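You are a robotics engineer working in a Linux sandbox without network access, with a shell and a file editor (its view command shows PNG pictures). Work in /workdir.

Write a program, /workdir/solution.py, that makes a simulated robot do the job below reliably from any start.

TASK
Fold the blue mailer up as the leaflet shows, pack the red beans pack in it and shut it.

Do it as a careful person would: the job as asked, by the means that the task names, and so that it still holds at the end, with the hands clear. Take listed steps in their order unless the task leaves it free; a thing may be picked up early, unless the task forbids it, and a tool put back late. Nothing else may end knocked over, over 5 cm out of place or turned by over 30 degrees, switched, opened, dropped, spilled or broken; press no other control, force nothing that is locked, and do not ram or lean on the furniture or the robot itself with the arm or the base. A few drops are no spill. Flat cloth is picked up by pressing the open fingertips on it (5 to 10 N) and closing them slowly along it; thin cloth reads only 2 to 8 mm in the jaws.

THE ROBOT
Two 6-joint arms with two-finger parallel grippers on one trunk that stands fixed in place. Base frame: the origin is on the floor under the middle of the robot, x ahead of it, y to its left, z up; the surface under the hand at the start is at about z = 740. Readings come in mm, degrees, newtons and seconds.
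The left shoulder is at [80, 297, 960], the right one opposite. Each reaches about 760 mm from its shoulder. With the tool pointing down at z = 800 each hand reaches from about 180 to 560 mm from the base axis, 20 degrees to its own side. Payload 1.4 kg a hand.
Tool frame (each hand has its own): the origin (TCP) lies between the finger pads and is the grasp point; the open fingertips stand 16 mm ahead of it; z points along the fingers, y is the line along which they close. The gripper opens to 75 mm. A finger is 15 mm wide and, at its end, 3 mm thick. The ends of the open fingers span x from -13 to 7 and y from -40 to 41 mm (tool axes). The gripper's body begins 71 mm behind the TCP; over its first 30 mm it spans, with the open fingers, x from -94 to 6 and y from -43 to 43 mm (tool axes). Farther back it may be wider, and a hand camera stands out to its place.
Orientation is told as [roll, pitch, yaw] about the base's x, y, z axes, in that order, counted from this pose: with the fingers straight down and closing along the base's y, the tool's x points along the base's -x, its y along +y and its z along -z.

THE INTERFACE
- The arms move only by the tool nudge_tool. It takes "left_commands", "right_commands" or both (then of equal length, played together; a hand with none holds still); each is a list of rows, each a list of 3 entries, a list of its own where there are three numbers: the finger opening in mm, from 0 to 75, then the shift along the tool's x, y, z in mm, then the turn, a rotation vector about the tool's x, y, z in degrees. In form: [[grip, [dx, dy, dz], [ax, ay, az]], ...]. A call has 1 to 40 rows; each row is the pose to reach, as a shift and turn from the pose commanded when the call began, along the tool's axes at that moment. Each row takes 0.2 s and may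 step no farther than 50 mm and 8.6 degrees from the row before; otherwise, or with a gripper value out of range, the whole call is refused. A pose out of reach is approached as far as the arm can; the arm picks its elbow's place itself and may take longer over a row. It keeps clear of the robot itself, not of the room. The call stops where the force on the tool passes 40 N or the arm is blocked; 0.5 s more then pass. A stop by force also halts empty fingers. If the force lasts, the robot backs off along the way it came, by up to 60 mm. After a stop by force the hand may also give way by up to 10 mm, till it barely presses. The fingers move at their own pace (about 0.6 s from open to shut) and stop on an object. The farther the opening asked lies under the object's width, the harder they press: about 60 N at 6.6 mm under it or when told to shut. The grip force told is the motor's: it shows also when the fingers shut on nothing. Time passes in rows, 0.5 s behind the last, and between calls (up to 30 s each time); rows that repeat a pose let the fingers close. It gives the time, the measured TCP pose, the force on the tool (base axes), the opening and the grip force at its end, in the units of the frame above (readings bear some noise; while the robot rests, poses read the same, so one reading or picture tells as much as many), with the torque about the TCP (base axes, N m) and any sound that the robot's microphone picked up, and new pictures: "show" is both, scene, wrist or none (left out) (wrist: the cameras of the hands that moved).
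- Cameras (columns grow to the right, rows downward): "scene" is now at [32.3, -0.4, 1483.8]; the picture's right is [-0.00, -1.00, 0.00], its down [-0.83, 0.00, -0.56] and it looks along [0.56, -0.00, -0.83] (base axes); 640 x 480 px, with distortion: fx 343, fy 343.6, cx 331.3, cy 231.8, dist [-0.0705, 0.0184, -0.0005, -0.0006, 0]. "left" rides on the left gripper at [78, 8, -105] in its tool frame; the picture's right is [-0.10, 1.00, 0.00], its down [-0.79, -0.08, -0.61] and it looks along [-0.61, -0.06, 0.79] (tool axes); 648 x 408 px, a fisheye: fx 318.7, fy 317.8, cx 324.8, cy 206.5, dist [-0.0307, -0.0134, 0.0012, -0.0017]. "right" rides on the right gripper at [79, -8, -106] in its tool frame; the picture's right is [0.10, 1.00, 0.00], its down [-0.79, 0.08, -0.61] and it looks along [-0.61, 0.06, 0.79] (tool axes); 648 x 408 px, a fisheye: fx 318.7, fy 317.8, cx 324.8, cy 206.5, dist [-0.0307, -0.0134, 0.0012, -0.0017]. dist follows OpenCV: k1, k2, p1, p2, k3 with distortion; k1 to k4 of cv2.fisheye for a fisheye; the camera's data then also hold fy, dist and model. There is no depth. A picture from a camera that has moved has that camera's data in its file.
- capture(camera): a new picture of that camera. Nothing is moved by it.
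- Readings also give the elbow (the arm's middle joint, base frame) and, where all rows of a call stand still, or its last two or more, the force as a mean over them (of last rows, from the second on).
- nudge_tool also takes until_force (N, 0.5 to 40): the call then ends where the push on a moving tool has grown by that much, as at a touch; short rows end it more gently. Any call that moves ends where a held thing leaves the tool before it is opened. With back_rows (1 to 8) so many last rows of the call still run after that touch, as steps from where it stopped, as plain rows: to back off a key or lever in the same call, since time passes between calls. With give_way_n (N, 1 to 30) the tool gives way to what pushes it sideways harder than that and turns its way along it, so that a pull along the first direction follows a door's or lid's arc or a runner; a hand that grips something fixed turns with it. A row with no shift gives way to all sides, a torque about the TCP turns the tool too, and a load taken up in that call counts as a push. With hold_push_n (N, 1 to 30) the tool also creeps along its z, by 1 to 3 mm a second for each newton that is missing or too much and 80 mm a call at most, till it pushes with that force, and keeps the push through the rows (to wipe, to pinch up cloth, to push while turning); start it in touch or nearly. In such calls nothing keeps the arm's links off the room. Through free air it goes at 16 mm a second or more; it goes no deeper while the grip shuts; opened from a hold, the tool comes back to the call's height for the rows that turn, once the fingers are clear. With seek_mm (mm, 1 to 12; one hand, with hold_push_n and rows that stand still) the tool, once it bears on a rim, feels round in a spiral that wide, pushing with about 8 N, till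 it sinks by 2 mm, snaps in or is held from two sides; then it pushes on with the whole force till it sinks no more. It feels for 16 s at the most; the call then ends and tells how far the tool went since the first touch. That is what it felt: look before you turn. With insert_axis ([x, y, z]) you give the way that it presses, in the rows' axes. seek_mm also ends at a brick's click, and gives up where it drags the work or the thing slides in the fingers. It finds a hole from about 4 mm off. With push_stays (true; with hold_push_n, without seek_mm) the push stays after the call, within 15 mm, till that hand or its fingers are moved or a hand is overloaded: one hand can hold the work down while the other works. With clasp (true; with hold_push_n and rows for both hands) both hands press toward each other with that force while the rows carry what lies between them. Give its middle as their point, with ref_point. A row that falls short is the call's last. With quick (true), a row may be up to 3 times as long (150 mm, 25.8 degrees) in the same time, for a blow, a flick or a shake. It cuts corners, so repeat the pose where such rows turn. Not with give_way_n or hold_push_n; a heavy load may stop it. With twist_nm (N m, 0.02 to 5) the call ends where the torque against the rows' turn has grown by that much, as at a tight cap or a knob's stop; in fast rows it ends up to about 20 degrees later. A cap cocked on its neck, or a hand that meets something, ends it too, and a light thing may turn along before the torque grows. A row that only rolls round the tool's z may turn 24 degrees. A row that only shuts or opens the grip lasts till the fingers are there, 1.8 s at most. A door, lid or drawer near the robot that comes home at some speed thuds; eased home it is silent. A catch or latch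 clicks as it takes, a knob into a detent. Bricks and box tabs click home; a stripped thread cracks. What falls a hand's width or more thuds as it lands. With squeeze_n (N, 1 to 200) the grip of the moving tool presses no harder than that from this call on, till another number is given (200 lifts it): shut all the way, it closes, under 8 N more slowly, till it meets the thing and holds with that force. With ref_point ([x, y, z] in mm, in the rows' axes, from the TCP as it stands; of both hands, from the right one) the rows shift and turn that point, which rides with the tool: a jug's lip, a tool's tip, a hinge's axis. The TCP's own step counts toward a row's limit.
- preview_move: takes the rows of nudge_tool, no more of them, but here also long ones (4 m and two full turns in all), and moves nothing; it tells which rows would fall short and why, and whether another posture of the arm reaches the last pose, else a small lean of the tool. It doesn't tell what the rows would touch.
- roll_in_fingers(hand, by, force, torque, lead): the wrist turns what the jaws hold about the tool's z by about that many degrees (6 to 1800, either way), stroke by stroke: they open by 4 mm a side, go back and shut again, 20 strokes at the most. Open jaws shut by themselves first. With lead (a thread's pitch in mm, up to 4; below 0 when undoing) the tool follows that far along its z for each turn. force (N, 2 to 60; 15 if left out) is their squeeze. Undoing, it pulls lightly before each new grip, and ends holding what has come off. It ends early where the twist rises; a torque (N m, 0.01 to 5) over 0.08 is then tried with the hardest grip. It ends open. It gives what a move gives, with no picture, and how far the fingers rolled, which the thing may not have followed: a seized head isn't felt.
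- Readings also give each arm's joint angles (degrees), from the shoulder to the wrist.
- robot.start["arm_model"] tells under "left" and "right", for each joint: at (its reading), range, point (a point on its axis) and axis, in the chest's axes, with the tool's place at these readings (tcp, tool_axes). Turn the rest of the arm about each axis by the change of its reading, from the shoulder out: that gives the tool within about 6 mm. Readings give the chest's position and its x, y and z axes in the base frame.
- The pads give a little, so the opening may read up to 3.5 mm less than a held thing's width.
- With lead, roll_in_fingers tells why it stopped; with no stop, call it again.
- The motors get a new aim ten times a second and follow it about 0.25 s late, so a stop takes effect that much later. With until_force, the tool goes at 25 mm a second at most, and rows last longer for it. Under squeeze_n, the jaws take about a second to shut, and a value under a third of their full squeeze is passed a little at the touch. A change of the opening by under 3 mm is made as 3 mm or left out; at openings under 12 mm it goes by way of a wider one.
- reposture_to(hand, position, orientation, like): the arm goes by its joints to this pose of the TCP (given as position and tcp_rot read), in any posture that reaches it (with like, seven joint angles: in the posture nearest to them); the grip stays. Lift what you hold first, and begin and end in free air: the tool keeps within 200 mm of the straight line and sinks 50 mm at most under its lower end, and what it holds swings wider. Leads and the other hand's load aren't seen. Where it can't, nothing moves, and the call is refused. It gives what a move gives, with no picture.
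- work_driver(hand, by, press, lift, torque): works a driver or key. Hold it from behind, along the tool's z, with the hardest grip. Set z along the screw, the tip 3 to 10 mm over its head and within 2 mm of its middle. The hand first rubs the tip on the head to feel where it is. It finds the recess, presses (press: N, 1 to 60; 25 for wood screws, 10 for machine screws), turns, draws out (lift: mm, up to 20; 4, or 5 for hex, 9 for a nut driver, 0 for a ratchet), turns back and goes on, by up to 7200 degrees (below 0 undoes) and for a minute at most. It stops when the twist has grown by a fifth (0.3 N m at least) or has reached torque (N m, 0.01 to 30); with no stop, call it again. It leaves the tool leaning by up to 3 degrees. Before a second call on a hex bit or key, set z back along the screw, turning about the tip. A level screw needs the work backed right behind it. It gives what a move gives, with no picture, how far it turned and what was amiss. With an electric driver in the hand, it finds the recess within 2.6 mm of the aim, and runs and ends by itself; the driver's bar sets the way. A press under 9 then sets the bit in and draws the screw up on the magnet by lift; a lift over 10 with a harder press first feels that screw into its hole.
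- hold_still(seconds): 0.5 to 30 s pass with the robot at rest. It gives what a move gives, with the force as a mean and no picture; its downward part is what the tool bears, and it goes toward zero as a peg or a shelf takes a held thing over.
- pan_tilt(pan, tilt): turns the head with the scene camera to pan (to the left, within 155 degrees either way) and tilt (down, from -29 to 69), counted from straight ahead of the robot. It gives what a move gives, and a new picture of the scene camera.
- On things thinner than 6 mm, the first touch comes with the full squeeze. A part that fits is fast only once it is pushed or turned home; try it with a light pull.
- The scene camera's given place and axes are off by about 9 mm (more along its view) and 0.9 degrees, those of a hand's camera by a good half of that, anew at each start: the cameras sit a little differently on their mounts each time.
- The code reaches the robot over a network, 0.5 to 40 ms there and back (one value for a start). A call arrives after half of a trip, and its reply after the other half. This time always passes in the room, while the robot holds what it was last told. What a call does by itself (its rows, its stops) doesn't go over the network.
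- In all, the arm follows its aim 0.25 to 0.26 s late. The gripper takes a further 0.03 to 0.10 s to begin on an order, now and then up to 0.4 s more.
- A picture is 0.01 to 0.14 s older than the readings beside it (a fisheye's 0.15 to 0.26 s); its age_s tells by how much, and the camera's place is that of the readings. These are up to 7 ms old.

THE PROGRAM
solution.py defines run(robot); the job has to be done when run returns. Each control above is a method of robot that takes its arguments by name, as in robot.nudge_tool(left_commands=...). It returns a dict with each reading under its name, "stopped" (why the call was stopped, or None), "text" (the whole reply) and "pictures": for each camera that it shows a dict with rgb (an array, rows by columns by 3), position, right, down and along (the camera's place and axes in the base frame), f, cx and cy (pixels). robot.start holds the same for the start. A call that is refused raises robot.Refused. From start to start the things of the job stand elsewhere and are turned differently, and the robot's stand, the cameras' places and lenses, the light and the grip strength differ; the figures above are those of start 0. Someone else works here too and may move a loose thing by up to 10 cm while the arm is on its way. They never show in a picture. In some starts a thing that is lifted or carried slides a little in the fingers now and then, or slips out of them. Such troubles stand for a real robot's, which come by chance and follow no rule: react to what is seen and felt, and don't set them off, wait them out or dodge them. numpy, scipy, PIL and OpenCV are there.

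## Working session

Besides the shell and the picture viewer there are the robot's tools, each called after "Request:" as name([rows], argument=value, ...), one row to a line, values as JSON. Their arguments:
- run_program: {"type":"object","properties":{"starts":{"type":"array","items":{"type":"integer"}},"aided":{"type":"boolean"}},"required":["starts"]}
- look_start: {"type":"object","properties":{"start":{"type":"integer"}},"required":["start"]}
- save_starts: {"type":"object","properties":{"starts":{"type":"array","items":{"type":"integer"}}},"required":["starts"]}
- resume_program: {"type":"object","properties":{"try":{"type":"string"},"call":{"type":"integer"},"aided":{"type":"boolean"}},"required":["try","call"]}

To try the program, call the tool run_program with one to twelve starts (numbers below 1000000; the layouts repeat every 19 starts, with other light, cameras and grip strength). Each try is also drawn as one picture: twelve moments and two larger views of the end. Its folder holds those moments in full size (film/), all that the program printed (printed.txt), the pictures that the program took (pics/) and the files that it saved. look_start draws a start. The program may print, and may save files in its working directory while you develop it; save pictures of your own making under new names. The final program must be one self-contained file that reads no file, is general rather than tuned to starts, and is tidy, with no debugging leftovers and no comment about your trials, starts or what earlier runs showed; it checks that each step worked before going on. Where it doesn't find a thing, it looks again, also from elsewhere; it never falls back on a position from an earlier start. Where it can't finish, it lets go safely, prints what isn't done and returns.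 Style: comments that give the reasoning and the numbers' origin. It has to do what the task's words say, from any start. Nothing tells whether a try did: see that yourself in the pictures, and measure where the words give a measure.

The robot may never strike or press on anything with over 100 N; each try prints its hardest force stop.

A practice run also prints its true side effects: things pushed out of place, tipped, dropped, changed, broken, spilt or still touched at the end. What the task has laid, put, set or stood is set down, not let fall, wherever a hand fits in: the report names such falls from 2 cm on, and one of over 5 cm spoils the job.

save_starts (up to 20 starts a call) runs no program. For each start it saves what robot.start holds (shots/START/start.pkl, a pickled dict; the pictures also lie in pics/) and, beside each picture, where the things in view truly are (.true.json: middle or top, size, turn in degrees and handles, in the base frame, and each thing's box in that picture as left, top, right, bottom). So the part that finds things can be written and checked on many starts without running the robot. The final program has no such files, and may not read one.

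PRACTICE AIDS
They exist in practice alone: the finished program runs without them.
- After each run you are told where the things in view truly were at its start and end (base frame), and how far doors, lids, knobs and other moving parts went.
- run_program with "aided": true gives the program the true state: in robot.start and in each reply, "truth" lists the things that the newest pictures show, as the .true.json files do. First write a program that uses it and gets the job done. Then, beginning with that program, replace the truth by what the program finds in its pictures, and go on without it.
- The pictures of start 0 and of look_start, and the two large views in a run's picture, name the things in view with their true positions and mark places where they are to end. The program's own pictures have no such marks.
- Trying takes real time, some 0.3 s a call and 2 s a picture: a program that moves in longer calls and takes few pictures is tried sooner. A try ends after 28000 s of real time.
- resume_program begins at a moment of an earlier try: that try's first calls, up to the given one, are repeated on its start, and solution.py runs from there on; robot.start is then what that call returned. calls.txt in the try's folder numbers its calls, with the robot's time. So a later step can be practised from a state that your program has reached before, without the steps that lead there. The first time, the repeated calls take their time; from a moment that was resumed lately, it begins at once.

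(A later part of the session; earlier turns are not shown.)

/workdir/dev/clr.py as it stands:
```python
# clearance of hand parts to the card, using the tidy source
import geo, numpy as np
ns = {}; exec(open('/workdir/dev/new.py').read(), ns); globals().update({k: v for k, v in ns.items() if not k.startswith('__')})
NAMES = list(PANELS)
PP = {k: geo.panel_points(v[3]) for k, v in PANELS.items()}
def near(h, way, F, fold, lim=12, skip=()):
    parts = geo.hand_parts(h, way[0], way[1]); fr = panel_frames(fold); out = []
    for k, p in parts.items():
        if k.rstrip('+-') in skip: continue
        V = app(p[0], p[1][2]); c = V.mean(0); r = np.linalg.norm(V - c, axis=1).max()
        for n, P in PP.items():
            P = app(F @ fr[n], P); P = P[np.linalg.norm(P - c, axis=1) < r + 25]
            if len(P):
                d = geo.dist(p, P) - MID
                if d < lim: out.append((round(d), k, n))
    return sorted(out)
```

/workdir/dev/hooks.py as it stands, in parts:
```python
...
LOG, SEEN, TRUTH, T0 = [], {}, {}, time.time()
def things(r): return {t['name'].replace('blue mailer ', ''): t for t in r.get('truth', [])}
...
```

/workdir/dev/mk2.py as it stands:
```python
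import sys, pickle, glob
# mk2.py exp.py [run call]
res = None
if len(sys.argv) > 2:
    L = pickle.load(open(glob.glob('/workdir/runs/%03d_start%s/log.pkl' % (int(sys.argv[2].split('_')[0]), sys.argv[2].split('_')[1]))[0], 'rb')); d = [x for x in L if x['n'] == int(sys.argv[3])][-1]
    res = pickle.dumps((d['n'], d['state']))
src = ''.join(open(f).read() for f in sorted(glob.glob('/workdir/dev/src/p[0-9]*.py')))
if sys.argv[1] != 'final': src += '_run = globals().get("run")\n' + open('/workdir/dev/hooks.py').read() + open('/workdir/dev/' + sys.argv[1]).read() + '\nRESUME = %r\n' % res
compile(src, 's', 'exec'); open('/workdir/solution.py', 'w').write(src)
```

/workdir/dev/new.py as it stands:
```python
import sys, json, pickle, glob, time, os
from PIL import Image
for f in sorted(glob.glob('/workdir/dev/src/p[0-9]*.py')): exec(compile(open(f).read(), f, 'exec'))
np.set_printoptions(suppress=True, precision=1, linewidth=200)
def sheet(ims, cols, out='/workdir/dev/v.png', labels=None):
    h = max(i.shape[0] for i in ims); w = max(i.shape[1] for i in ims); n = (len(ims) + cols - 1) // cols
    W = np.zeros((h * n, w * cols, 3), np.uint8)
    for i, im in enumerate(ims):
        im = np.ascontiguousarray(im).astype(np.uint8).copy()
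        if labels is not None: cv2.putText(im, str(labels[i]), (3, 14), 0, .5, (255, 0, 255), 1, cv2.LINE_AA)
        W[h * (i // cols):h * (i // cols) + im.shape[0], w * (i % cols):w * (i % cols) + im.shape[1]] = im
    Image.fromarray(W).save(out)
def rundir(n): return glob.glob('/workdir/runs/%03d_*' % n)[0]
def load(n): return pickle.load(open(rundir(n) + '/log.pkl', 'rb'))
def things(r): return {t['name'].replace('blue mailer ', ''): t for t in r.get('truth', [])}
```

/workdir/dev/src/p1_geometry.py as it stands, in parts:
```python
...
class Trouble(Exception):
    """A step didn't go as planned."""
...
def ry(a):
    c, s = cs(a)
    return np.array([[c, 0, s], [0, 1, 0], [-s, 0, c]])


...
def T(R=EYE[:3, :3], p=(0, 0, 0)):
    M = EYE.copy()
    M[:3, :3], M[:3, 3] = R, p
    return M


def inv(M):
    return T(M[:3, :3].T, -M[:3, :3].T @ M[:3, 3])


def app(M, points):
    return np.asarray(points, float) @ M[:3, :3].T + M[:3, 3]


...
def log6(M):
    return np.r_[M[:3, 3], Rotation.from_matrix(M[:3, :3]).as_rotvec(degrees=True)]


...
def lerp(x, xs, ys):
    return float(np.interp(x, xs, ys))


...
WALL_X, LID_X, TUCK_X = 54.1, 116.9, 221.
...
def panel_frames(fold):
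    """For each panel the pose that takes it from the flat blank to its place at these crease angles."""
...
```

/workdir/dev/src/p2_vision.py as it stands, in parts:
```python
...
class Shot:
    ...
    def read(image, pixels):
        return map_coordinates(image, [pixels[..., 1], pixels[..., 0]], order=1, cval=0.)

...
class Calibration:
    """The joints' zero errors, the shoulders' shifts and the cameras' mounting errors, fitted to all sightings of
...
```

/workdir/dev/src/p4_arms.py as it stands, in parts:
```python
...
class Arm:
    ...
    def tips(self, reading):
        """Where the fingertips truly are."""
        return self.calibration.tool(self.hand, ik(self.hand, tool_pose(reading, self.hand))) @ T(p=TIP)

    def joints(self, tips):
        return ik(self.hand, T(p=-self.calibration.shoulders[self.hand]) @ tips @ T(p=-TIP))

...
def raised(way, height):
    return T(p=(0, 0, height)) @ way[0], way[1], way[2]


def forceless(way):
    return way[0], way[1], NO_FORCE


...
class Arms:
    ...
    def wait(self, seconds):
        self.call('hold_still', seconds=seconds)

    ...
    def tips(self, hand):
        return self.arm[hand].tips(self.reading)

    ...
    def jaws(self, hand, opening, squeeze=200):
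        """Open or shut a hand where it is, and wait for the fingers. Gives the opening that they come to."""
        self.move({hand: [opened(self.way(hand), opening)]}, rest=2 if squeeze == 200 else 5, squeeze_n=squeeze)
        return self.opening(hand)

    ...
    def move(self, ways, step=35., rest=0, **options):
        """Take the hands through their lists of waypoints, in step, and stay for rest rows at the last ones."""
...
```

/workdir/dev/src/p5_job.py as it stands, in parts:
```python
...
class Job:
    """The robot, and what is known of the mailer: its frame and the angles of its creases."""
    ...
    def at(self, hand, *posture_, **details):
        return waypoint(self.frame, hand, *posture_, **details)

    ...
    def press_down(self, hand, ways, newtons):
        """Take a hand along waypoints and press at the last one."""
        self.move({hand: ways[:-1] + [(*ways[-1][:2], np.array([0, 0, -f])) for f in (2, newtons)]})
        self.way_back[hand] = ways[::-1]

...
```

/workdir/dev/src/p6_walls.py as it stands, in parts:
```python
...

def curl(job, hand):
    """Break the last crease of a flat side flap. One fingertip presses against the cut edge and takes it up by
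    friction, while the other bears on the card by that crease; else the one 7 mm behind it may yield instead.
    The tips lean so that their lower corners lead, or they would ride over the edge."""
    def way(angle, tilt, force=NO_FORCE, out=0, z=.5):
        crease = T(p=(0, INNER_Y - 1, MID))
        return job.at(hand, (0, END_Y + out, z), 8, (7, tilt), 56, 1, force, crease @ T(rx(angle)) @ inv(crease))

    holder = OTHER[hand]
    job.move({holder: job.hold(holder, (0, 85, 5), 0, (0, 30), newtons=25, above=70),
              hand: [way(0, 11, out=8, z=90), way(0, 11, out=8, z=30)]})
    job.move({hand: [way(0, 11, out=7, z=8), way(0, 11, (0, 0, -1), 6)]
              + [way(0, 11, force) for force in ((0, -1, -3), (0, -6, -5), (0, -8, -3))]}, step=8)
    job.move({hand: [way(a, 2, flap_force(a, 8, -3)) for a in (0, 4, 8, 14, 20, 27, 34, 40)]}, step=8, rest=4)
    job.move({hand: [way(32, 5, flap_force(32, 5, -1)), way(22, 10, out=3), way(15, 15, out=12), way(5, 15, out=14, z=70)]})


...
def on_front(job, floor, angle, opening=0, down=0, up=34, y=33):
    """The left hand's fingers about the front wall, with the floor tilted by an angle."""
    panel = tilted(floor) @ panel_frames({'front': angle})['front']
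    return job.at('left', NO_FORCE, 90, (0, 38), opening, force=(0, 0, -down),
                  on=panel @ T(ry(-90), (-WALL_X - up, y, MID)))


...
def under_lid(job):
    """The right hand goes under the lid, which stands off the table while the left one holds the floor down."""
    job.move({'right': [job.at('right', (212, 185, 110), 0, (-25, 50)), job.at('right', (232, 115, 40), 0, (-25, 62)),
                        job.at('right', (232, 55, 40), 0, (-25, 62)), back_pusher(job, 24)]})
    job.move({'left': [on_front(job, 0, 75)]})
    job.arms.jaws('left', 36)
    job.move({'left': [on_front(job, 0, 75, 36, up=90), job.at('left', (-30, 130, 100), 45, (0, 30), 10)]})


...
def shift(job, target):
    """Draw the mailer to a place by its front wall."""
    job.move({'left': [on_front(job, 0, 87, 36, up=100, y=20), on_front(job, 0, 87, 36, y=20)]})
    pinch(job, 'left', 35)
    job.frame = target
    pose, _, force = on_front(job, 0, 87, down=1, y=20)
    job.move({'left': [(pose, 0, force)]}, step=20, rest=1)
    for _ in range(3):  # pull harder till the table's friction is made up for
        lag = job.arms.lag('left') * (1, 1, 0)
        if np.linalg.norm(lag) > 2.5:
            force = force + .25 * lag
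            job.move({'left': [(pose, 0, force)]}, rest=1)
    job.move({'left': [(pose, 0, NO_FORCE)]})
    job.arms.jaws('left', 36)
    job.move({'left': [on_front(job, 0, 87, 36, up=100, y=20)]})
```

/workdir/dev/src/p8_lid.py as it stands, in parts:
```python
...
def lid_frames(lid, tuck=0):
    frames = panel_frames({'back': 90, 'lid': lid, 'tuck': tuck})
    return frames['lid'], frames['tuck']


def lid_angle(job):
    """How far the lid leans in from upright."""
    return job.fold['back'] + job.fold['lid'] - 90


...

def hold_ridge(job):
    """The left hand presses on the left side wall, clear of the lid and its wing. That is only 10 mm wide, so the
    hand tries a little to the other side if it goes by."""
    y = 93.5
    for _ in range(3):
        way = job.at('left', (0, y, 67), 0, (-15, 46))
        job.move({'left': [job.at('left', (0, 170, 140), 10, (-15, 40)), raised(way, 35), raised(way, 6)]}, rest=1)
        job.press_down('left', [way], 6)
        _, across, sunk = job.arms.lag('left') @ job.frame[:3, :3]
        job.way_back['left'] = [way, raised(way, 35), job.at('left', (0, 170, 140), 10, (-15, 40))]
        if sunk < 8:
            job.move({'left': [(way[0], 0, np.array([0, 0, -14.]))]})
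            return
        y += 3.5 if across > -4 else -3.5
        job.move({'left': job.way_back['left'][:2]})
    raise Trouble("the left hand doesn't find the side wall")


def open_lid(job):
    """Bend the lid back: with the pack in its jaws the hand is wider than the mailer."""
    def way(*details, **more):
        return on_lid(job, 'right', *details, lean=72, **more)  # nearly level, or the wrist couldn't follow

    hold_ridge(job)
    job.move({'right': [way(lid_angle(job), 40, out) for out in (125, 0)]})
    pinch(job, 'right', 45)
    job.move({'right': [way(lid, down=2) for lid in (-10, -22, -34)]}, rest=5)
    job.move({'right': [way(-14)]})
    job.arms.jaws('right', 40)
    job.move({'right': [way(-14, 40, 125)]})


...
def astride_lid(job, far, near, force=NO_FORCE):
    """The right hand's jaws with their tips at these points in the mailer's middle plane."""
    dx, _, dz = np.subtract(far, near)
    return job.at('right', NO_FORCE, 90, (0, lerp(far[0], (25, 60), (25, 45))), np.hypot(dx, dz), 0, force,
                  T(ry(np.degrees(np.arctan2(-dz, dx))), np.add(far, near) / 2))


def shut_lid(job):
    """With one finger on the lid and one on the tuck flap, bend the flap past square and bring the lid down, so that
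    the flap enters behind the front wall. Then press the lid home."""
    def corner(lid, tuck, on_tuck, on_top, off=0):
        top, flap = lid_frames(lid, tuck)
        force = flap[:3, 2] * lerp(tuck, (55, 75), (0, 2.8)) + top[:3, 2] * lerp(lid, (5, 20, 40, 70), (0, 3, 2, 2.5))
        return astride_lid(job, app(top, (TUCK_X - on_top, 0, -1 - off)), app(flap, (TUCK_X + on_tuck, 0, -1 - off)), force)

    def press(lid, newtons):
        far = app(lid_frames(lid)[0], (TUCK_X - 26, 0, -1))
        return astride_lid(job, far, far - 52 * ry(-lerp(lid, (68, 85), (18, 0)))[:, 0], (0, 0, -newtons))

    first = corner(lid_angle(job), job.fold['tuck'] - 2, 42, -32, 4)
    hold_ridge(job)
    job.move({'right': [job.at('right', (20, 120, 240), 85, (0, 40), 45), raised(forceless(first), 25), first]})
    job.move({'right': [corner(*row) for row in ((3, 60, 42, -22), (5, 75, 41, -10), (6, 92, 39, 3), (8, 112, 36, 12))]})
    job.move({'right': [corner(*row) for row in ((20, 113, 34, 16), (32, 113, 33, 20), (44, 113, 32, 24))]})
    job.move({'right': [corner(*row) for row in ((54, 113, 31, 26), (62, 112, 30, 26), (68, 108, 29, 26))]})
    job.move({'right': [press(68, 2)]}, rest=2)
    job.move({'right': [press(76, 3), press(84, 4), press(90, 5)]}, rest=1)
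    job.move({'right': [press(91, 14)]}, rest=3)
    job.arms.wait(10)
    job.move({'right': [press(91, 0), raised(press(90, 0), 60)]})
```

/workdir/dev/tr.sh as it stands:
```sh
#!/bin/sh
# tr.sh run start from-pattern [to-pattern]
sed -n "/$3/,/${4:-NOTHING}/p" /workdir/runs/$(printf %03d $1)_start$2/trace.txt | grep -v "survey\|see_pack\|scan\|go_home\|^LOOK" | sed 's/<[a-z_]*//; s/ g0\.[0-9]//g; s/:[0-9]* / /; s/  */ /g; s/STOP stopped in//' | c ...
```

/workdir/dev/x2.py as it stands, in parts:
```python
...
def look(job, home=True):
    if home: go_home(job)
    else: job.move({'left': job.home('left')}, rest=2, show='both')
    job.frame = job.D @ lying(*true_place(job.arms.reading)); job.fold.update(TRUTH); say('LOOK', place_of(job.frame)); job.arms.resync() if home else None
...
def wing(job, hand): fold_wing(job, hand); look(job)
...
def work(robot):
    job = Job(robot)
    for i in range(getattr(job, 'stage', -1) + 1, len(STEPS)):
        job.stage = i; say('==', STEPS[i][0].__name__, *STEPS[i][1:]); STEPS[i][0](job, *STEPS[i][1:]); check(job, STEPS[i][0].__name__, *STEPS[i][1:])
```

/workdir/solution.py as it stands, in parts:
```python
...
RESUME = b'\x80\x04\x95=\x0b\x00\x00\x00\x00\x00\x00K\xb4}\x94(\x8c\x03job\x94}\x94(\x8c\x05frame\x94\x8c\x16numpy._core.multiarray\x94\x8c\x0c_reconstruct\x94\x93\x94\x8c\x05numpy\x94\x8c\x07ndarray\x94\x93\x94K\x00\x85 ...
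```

```bash
cd /workdir/dev
python3 - <<'E'
p='/workdir/dev/src/p8_lid.py'; s=open(p).read()
a=s.index('def hold_ridge'); b=s.index('def open_lid')
s=s[:a]+'''def hold_ridge(job):
    """The left hand presses on the left side wall, clear of the lid and its wing. The wall is only 10 mm thick, so
    the hand may slide off outside; it then tries farther in."""
    for y in (92, 89, 86):
        way = job.at('left', (0, y, 67), 0, (-15, 46))
        job.press_down('left', [job.at('left', (0, 170, 140), 10, (-15, 40)), raised(way, 35)] + [raised(way, 6)] * 3
                       + [way], 14)
        job.arms.wait(.5)
        if job.arms.lag('left')[2] < 15:
            return
        job.move({'left': [job.at('left', (-10, 120, 70), 0, (-15, 46))]})
    raise Trouble("the left hand doesn't find the side wall")


'''+s[b:]
a=s.index("    def corner(lid"); b=s.index("    job.move({'right': [press(68, 2)]}")
s=s[:a]+'''    def corner(lid, tuck, on_tuck, on_top, behind=0):
        top, flap = lid_frames(lid, tuck)
        force = flap[:3, 2] * lerp(tuck, (55, 80), (0, 4.5)) + top[:3, 2] * lerp(lid, (8, 20, 40, 70), (0, 3, 2.5, 2.5))
        return astride_lid(job, app(top, (TUCK_X - on_top, 0, -1 - behind)), app(flap, (TUCK_X + on_tuck, 0, -1)), force)

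    def press(lid, newtons):
        far = app(lid_frames(lid)[0], (TUCK_X - 26, 0, -1))
        return astride_lid(job, far, far - 52 * ry(-lerp(lid, (68, 85), (18, 0)))[:, 0], (0, 0, -newtons))

    first = forceless(corner(lid_angle(job), job.fold['tuck'] - 8, 42, -32, 10))
    hold_ridge(job)
    job.move({'right': [job.at('right', (20, 120, 240), 85, (0, 40), 45), raised(first, 25), first]})
    follow(job, 'right', [corner(*row) for row in (
        (2, 65, 42, -18, 10), (5, 88, 40, 4, 10), (8, 108, 37, 20, 6), (10, 118, 36, 25), (22, 119, 35, 26),
        (35, 119, 34, 26), (47, 119, 33, 27), (56, 119, 32, 27), (63, 117, 31, 27), (68, 112, 29, 27))])
'''+s[b:]
open(p,'w').write(s)
p='/workdir/dev/src/p6_walls.py'; s=open(p).read()
s=s.replace('''def curl(job, hand):''','''def follow(job, hand, ways, most=20):
    """Go from waypoint to waypoint, and aim beyond them by as much as the fingertips stay behind, up to a limit."""
    beyond = np.zeros(3)
    for pose, opening, force in ways:
        for _ in range(3):
            job.move({hand: [(T(p=beyond) @ pose, opening, force)]}, step=20, rest=1)
            lag = job.arms.lag(hand) - beyond
            beyond += .7 * lag
            beyond /= max(np.linalg.norm(beyond) / most, 1)
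            if np.linalg.norm(lag) < 4:
                break


def curl(job, hand):''')
a=s.index("    pose, _, force = on_front(job, 0, 87, down=1, y=20)"); b=s.index("    job.arms.jaws('left', 36)\n    job.move({'left': [on_front(job, 0, 87, 36, up=100, y=20)]})")
s=s[:a]+"""    way = on_front(job, 0, 87, down=1, y=20)
    follow(job, 'left', [way, way], 12)
    job.move({'left': [way]})
"""+s[b:]
open(p,'w').write(s)
E
python3 chk.py open tuck shut; grep -n "^23[23]" /workdir/runs/075_start2/calls.txt;  python3 mk2.py x2.py 75_2 233
```

```text
-- open
-- tuck
press_down:48 l n22  tip/left inner -1@17 tip/left top -1@17 tip/left outer 1@17
withdraw:52 l n27  tip/left inner -1@0 tip/left top -1@0 tip/left outer 1@0
-- shut
232:232 615.1 s nudge_tool
233:233 621.1 s nudge_tool
```

```bash
cd /workdir/dev && python3 - <<'E'
p='x2.py'; s=open(p).read()
s=s.replace("    job = Job(robot)\n","    job = Job(robot)\n    if RESUME: TRUTH.update(job.fold); look(job)\n")
open(p,'w').write(s)
E
python3 mk2.py x2.py 75_2 233
```

```text
(no output)
```

Request:
resume_program(try="075_start2", call=233, aided=true)

```text
start 2: the program ran to its end; ended at 683 s after 33 calls; force stops 0; side effects: none; picture: runs/076_start2/film.png
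truly, at the start (base frame, mm): blue mailer middle [304.0, 165.0, 741.0], turned -78.0 degrees; red beans pack middle [460.0, -93.0, 758.0], turned -95.0 degrees; blue mailer inside top [308.0, 166.0, 743.0], turned -78.0 degrees; blue mailer left back ear middle [360.0, 299.0, 741.0], turned to 0.0 degrees (shut 90.0, open 0.0); blue mailer left outer wall middle [276.0, 292.0, 741.0], turned to -0.0 degrees (shut 90.0, open 0.0); blue mailer left wall top middle [268.0, 326.0, 741.0], turned to 0.0 degrees (shut 90.0, open 0.0); blue mailer left lid wing middle [446.0, 309.0, 741.0], turned to 0.0 degrees (shut 90.0, open 0.0); blue mailer left inner wall middle [261.0, 359.0, 741.0], turned to 0.0 degrees (shut 90.0, open 0.0); toothpick cup middle [352.0, -421.0, 774.0], turned -90.0 degrees; carrying knob middle [332.0, -341.0, 755.0], turned -90.0 degrees; blue mailer back wall middle [388.0, 183.0, 741.0], turned to -0.0 degrees (shut 90.0, open 0.0); cayenne shaker middle [422.0, -351.0, 774.0], turned -90.0 degrees; blue mailer lid middle [469.0, 201.0, 741.0], turned to -0.0 degrees (shut 90.0, open 0.0); blue mailer left front ear middle [196.0, 263.0, 741.0], turned to -0.0 degrees (shut 90.0, open 0.0); salt shaker middle [482.0, -421.0, 774.0], turned -90.0 degrees; blue mailer front wall middle [221.0, 146.0, 741.0], turned to 0.0 degrees (shut 90.0, open 0.0)
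truly, at the end (base frame, mm): blue mailer middle [351.0, 45.0, 742.0], turned -94.0 degrees; red beans pack middle [344.0, 45.0, 761.0], turned -92.0 degrees; blue mailer left lid wing middle [356.0, 131.0, 826.0], turned to 90.5 degrees (shut 90.0, open 0.0); blue mailer right lid wing middle [345.0, -41.0, 826.0], turned to 92.8 degrees (shut 90.0, open 0.0); blue mailer left wall top middle [357.0, 140.0, 804.0], turned to 94.9 degrees (shut 90.0, open 0.0); blue mailer right wall top middle [345.0, -50.0, 805.0], turned to 78.9 degrees (shut 90.0, open 0.0); blue mailer left outer wall middle [357.0, 143.0, 773.0], turned to 89.6 degrees (shut 90.0, open 0.0); blue mailer right outer wall middle [344.0, -54.0, 773.0], turned to 89.7 degrees (shut 90.0, open 0.0); blue mailer left inner wall middle [356.0, 136.0, 773.0], turned to 85.4 degrees (shut 90.0, open 0.0); blue mailer right inner wall middle [345.0, -47.0, 775.0], turned to 100.3 degrees (shut 90.0, open 0.0); blue mailer tuck flap middle [306.0, 48.0, 867.0], turned to 72.4 degrees (shut 90.0, open 0.0); blue mailer lid middle [367.0, 44.0, 842.0], turned to 43.0 degrees (shut 90.0, open 0.0); blue mailer front wall middle [296.0, 48.0, 773.0], turned to 89.4 degrees (shut 90.0, open 0.0); carrying knob middle [332.0, -341.0, 755.0], turned -90.0 degrees; cayenne shaker middle [422.0, -351.0, 774.0], turned -90.0 degrees; toothpick cup middle [352.0, -421.0, 774.0], turned -90.0 degrees
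truly, parts that move: blue mailer left back ear turns from 90 (shut) to 0 (open) degrees: 0 at the start, 0 to 0 on the way, 0 at the end; blue mailer left outer wall turns from 90 (shut) to 0 (open) degrees: -0 at the start, -0 to 90.4 on the way, 89.6 at the end; blue mailer left wall top turns from 90 (shut) to 0 (open) degrees: 0 at the start, 0 to 95.1 on the way, 94.9 at the end; blue mailer left lid wing turns from 90 (shut) to 0 (open) degrees: 0 at the start, -1.1 to 155.2 on the way, 90.5 at the end; blue mailer left inner wall turns from 90 (shut) to 0 (open) degrees: 0 at the start, 0 to 99.2 on the way, 85.4 at the end; blue mailer back wall turns from 90 (shut) to 0 (open) degrees: -0 at the start, -0 to 91.2 on the way, 91.2 at the end; blue mailer lid turns from 90 (shut) to 0 (open) degrees: -0 at the start, -13.6 to 71.3 on the way, 43 at the end; blue mailer left front ear turns from 90 (shut) to 0 (open) degrees: -0 at the start, -0 to -0 on the way, -0 at the end
TROUBLE check shut 
real 358
```

```bash
cd /workdir/dev && W=200 ./tr.sh 76 2 "== shut"
```

```text
== shut
235 634 press_down l(-2 92 64) e(-2 -0 -3) F(-1 1 16) | M(353 48 741)-3 t0 P(347 48 761)-92 t0 lt=82 
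236 635 hold_ridge hold | 
237 638 shut_lid r(48 0 201) e(0 0 0) F(1 1 2) g41.0 | 
238 639 follow r(34 4 182) e(-3 4 -5) F(4 -3 1) g49.0 | lid=8 tuck=65 
239 640 follow r(33 2 186) e(-6 4 -5) F(-3 3 -0) g49.0 | lid=5 
240 640 follow r(37 -0 184) e(-6 4 -7) F(-1 0 2) g49.0 | 
241 641 follow r(33 1 166) e(-4 4 -6) F(-3 1 2) g53.1 | lid=7 tuck=88 
242 642 follow r(35 -0 156) e(3 4 -1) F(-0 1 4) g46.2 | lid=6 tuck=107 
243 643 follow r(34 -1 152) e(6 3 -1) F(3 -2 5) g46.2 | lid=7 tuck=113 
244 644 follow r(30 -0 150) e(6 3 -2) F(2 -2 3) g46.1 | lid=3 
245 645 follow r(30 -1 148) e(12 3 1) F(-3 3 4) g34.9 | lid=5 tuck=121 
246 646 follow r(28 -1 145) e(14 1 1) F(3 -1 3) g35.3 | tuck=124 
247 647 follow r(27 -1 145) e(16 0 2) F(3 -0 4) g35.3 | lid=7 
248 648 follow r(10 -2 138) e(15 -1 3) F(4 -2 3) g35.5 | back=91 lid=18 
249 650 follow r(-3 -2 129) e(17 -3 7) F(3 -1 3) g35.8 | lw=94 lid=28 
250 651 follow r(-6 -2 127) e(17 -4 8) F(3 -3 4) g35.8 | lid=30 
251 652 follow r(-17 -2 117) e(16 -5 13) F(2 -3 3) g35.8 | lid=41 tuck=121 
252 653 follow r(-17 -0 113) e(16 -5 13) F(-2 1 6) g35.8 | lw=95 lid=43 
253 654 follow r(-22 -0 104) e(16 -5 16) F(-0 -1 2) g34.3 | M(354 48 741)-3 t0 P(348 48 761)-92 t0 lid=52  row 3 (right hand): the held thing left the tool; the commanded pose is now the
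254 655 follow l(-1 93 64) e(-1 1 -3) F(1 -1 16) r(-25 -1 101) e(14 -5 13) F(-2 2 4) g34.4 | 
255 656 follow r(-28 0 94) e(13 -5 15) F(0 -1 6) g34.2 | lid=60 
256 657 follow r(-29 0 90) e(15 -5 19) F(-2 1 9) g34.4 | lid=63 
257 658 follow r(-29 0 88) e(14 -4 18) F(-3 4 8) g34.3 | lid=64 
258 659 shut_lid r(-37 -0 89) e(5 -0 1) F(-1 2 2) g52.4 | 
259 661 shut_lid r(-34 -4 88) e(16 -4 21) F(-3 5 14) g52.2 | li=98 lid=67 
260 663 shut_lid r(-36 -2 82) e(14 -2 17) F(-3 5 23) g52.2 | P(347 48 761)-92 t0 li=85 lt=95 lw=97 lid=71 tuck=103 
261 673 shut_lid hold | P(348 48 761)-92 t0 
262 675 shut_lid r(-47 3 123) e(3 3 -4) F(-1 1 -2) g52.2 | P(347 48 761)-92 t0 lw=98 
264 682 resync repo | 
265 683 resync repo | 
TROUBLE check shut 
266 683 capt | 
```

```bash
cd /workdir/dev && cat > t1.py <<'E'
exec(open('/workdir/dev/clr.py').read())
L=pickle.load(open('/workdir/runs/076_start2/log.pkl','rb')); fold={}
SH={'front wall':'front','back wall':'back','lid':'lid','tuck flap':'tuck'}
for d in L:
    s=d['state']; c=Calibration(); c.joints.update(s['joints']); c.shoulders.update(s['shoulders']); fold={**s['job']['fold'],**fold}
    for k,v in things(d).items():
        if k in SH: fold[SH[k]]=v['now']
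    if d['n'] not in (241,243,245,247,248,250,253,256): continue
    M=inv(s['job']['frame'])@Arm('right',d,c).tips(d); g=d['right_opening']; fr=panel_frames(fold); W=inv(s['job']['frame'])@s['arm']['right']['way'][0]
    a,b=app(M,(0,g/2,0)),app(M,(0,-g/2,0))
    if a[0]<b[0]: a,b=b,a
    print(d['n'],[round(fold[k]) for k in ('back','lid','tuck')],'far',app(inv(fr['lid']),a)-(TUCK_X,0,0),'near',app(inv(fr['tuck']),b)-(TUCK_X,0,0),'rot err',W[:3,:3]@log6(inv(W)@M)[3:], [(x[0],x[1],x[2]) for x in near('right',(s['job']['frame']@M,g),s['job']['frame'],fold,3)][:4])
E
python3 t1.py
```

```text
241 [91, 7, 88] far [ -6.2  -0.9 -19.2] near [31.4 -0.5 -2.9] rot err [-1.3  1.1 -0.4] [(0, 'tip+', 'tuck')]
243 [91, 7, 113] far [-19.2   0.2 -13.6] near [31.   0.9 -2.3] rot err [-0.3 -0.6 -0.8] [(0, 'tip+', 'tuck')]
245 [91, 5, 121] far [-21.2   0.5  -0.6] near [35.8  1.  -1.7] rot err [ 0.2 -2.  -0.8] [(0, 'tip+', 'tuck'), (0, 'tip-', 'lid'), (2, 'fing-', 'lid')]
247 [91, 7, 124] far [-23.6   1.1  -0.5] near [36.8  1.6 -2.5] rot err [ 0.4 -3.  -0.9] [(0, 'tip-', 'lid'), (1, 'tip+', 'tuck'), (3, 'fing-', 'lid')]
248 [91, 18, 123] far [-24.2   2.    0.7] near [37.6  2.5 -3.1] rot err [ 0.9 -2.8 -0.8] [(-1, 'tip-', 'lid'), (1, 'tip+', 'tuck'), (2, 'fing-', 'lid')]
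250 [91, 30, 123] far [-23.5   1.6   0.7] near [37.5  2.5 -3.7] rot err [ 1.3 -3.7 -1. ] [(-1, 'tip-', 'lid'), (1, 'tip+', 'tuck'), (2, 'fing-', 'lid')]
253 [91, 52, 123] far [-25.   -0.5  -2.7] near [32.1  1.1 -1.5] rot err [ 2.3 -3.6 -1.6] [(1, 'tip+', 'tuck'), (1, 'tip-', 'lid')]
256 [91, 63, 120] far [-26.5  -1.   -1.3] near [31.6  0.6 -2. ] rot err [ 2.1 -4.2 -1.6] [(0, 'tip-', 'lid'), (1, 'tip+', 'tuck')]
```

```bash
cd /workdir/dev && ls -la src && cat src/p8_lid.py
```

```text
total 92
drwxr-xr-x 2 agent agent  4096 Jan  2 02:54 .
drwxr-xr-x 3 agent agent  4096 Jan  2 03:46 ..
-rw-r--r-- 1 agent agent  7920 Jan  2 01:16 p1_geometry.py
-rw-r--r-- 1 agent agent 15534 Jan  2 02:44 p2_vision.py
-rw-r--r-- 1 agent agent  2757 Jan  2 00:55 p3_pack.py
-rw-r--r-- 1 agent agent  7848 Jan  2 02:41 p4_arms.py
-rw-r--r-- 1 agent agent 13492 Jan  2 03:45 p5_job.py
-rw-r--r-- 1 agent agent 10191 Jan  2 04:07 p6_walls.py
-rw-r--r-- 1 agent agent  9828 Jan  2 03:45 p7_sides.py
-rw-r--r-- 1 agent agent  6174 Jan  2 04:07 p8_lid.py
# ------------------------------------------------------------------------------------------------------------- the lid

def lid_frames(lid, tuck=0):
    frames = panel_frames({'back': 90, 'lid': lid, 'tuck': tuck})
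    return frames['lid'], frames['tuck']


def lid_angle(job):
    """How far the lid leans in from upright."""
    return job.fold['back'] + job.fold['lid'] - 90


def on_lid(job, hand, lid, opening=0, out=0, down=0, lean=50):
    """The fingers about the lid, reaching in over its upper edge."""
    return job.at(hand, (WALL_X + MID, 44, 150) + out * slant(lean), 90, (0, lean), opening, 0, (0, 0, -down),
                  lid_frames(lid)[0] @ inv(lid_frames(0)[0]))


def hold_ridge(job):
    """The left hand presses on the left side wall, clear of the lid and its wing. The wall is only 10 mm thick, so
    the hand may slide off outside; it then tries farther in."""
    for y in (92, 89, 86):
        way = job.at('left', (0, y, 67), 0, (-15, 46))
        job.press_down('left', [job.at('left', (0, 170, 140), 10, (-15, 40)), raised(way, 35)] + [raised(way, 6)] * 3
                       + [way], 14)
        job.arms.wait(.5)
        if job.arms.lag('left')[2] < 15:
            return
        job.move({'left': [job.at('left', (-10, 120, 70), 0, (-15, 46))]})
    raise Trouble("the left hand doesn't find the side wall")


def open_lid(job):
    """Bend the lid back: with the pack in its jaws the hand is wider than the mailer."""
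    def way(*details, **more):
        return on_lid(job, 'right', *details, lean=72, **more)  # nearly level, or the wrist couldn't follow

    hold_ridge(job)
    job.move({'right': [way(lid_angle(job), 40, out) for out in (125, 0)]})
    pinch(job, 'right', 45)
    job.move({'right': [way(lid, down=2) for lid in (-10, -22, -34)]}, rest=5)
    job.move({'right': [way(-14)]})
    job.arms.jaws('right', 40)
    job.move({'right': [way(-14, 40, 125)]})


#            angle reach out  z   turn    lean   force
WING_PATH = [(-20, 38, 7, 112, -15, -2, 50, 0), (20, 38, 7, 112, -15, -12, 50, 4), (55, 40, 7, 114, -5, -27, 48, 2.6),
             (75, 42, 7, 116, 45, -33, 46, 2), (95, 42, 6, 118, 90, -24, 48, 1.8), (125, 40, 5, 118, 90, -21, 50, 1.8),
             (160, 40, 3, 118, 90, -23, 50, 1.8)]


def fold_wing(job, hand):
    """One hand holds the lid while the other takes a wing round and holds it bent."""
    def way(angle, effort=1.):
        reach, out, z, turn, *lean, newtons = path_at(WING_PATH, angle)
        p, inward = by_ear(BACK, angle, reach, out, z)
        return job.at(hand, p + (MID, WING_Y - EAR_Y, 0), turn, lean, force=effort * newtons * inward)

    holder = OTHER[hand]
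    job.move({holder: [on_lid(job, holder, lid_angle(job), 40, out) for out in (110, 0)],
              hand: [job.at(hand, (70, 215, 150), 0, (-2, 45))]})
    pinch(job, holder, 45)
    job.move({holder: [on_lid(job, holder, lid_angle(job), down=4), on_lid(job, holder, 3, down=8)]})
    job.move({hand: [way(a) for a in (-25, -5, 10, 25, 40, 55, 65, 75, 85, 95, 110, 125, 140, 152)]})
    job.arms.wait(5)
    job.move({hand: [way(135, .6), way(115, .3), way(95, 0), way(80, 0)]})
    job.move({holder: [on_lid(job, holder, 0)]})
    job.arms.jaws(holder, 40)
    job.move({holder: [on_lid(job, holder, 0, 40, 110), job.at(holder, (20, 200, 220), 60, (-10, 30), 40)],
              hand: [job.at(hand, (10, 180, 160), 70, (-10, 35)), job.at(hand, (20, 210, 200), 60, (-10, 30))]})


def fold_tuck(job):
    """Pinch the tuck flap and turn it down, taking the lid back a little so that the wrist can follow."""
    def way(lid, tuck, opening=0, down=0, up=27, y=30):
        return job.at('right', NO_FORCE, 90, (0, 48), opening, force=(0, 0, -down),
                      on=lid_frames(lid, tuck)[1] @ T(ry(90), (TUCK_X + up, y, MID)))

    lid, tuck = lid_angle(job), job.fold['tuck']
    hold_ridge(job)
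    job.move({'right': [way(lid, tuck, 40, up=90, y=85), way(lid, tuck, 40)]})
    pinch(job, 'right', 50)
    job.move({'right': [way(*angles, down=3) for angles in
                        ((0, 0), (0, 12), (0, 25), (0, 45), (-6, 65), (-14, 82), (-22, 97))]})
    job.arms.wait(8)
    job.move({'right': [way(-14, 82, down=3), way(-6, 65, down=1), way(0, 52)]})
    job.arms.jaws('right', 30)
    job.move({'right': [way(0, 52, 30, up=75, y=70)]})


def astride_lid(job, far, near, force=NO_FORCE):
    """The right hand's jaws with their tips at these points in the mailer's middle plane."""
    dx, _, dz = np.subtract(far, near)
    return job.at('right', NO_FORCE, 90, (0, lerp(far[0], (25, 60), (25, 45))), np.hypot(dx, dz), 0, force,
                  T(ry(np.degrees(np.arctan2(-dz, dx))), np.add(far, near) / 2))


def shut_lid(job):
    """With one finger on the lid and one on the tuck flap, bend the flap past square and bring the lid down, so that
    the flap enters behind the front wall. Then press the lid home."""
    def corner(lid, tuck, on_tuck, on_top, behind=0):
        top, flap = lid_frames(lid, tuck)
        force = flap[:3, 2] * lerp(tuck, (55, 80), (0, 4.5)) + top[:3, 2] * lerp(lid, (8, 20, 40, 70), (0, 3, 2.5, 2.5))
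        return astride_lid(job, app(top, (TUCK_X - on_top, 0, -1 - behind)), app(flap, (TUCK_X + on_tuck, 0, -1)), force)

    def press(lid, newtons):
        far = app(lid_frames(lid)[0], (TUCK_X - 26, 0, -1))
        return astride_lid(job, far, far - 52 * ry(-lerp(lid, (68, 85), (18, 0)))[:, 0], (0, 0, -newtons))

    first = forceless(corner(lid_angle(job), job.fold['tuck'] - 8, 42, -32, 10))
    hold_ridge(job)
    job.move({'right': [job.at('right', (20, 120, 240), 85, (0, 40), 45), raised(first, 25), first]})
    follow(job, 'right', [corner(*row) for row in (
        (2, 65, 42, -18, 10), (5, 88, 40, 4, 10), (8, 108, 37, 20, 6), (10, 118, 36, 25), (22, 119, 35, 26),
        (35, 119, 34, 26), (47, 119, 33, 27), (56, 119, 32, 27), (63, 117, 31, 27), (68, 112, 29, 27))])
    job.move({'right': [press(68, 2)]}, rest=2)
    job.move({'right': [press(76, 3), press(84, 4), press(90, 5)]}, rest=1)
    job.move({'right': [press(91, 14)]}, rest=3)
    job.arms.wait(10)
    job.move({'right': [press(91, 0), raised(press(90, 0), 60)]})
```

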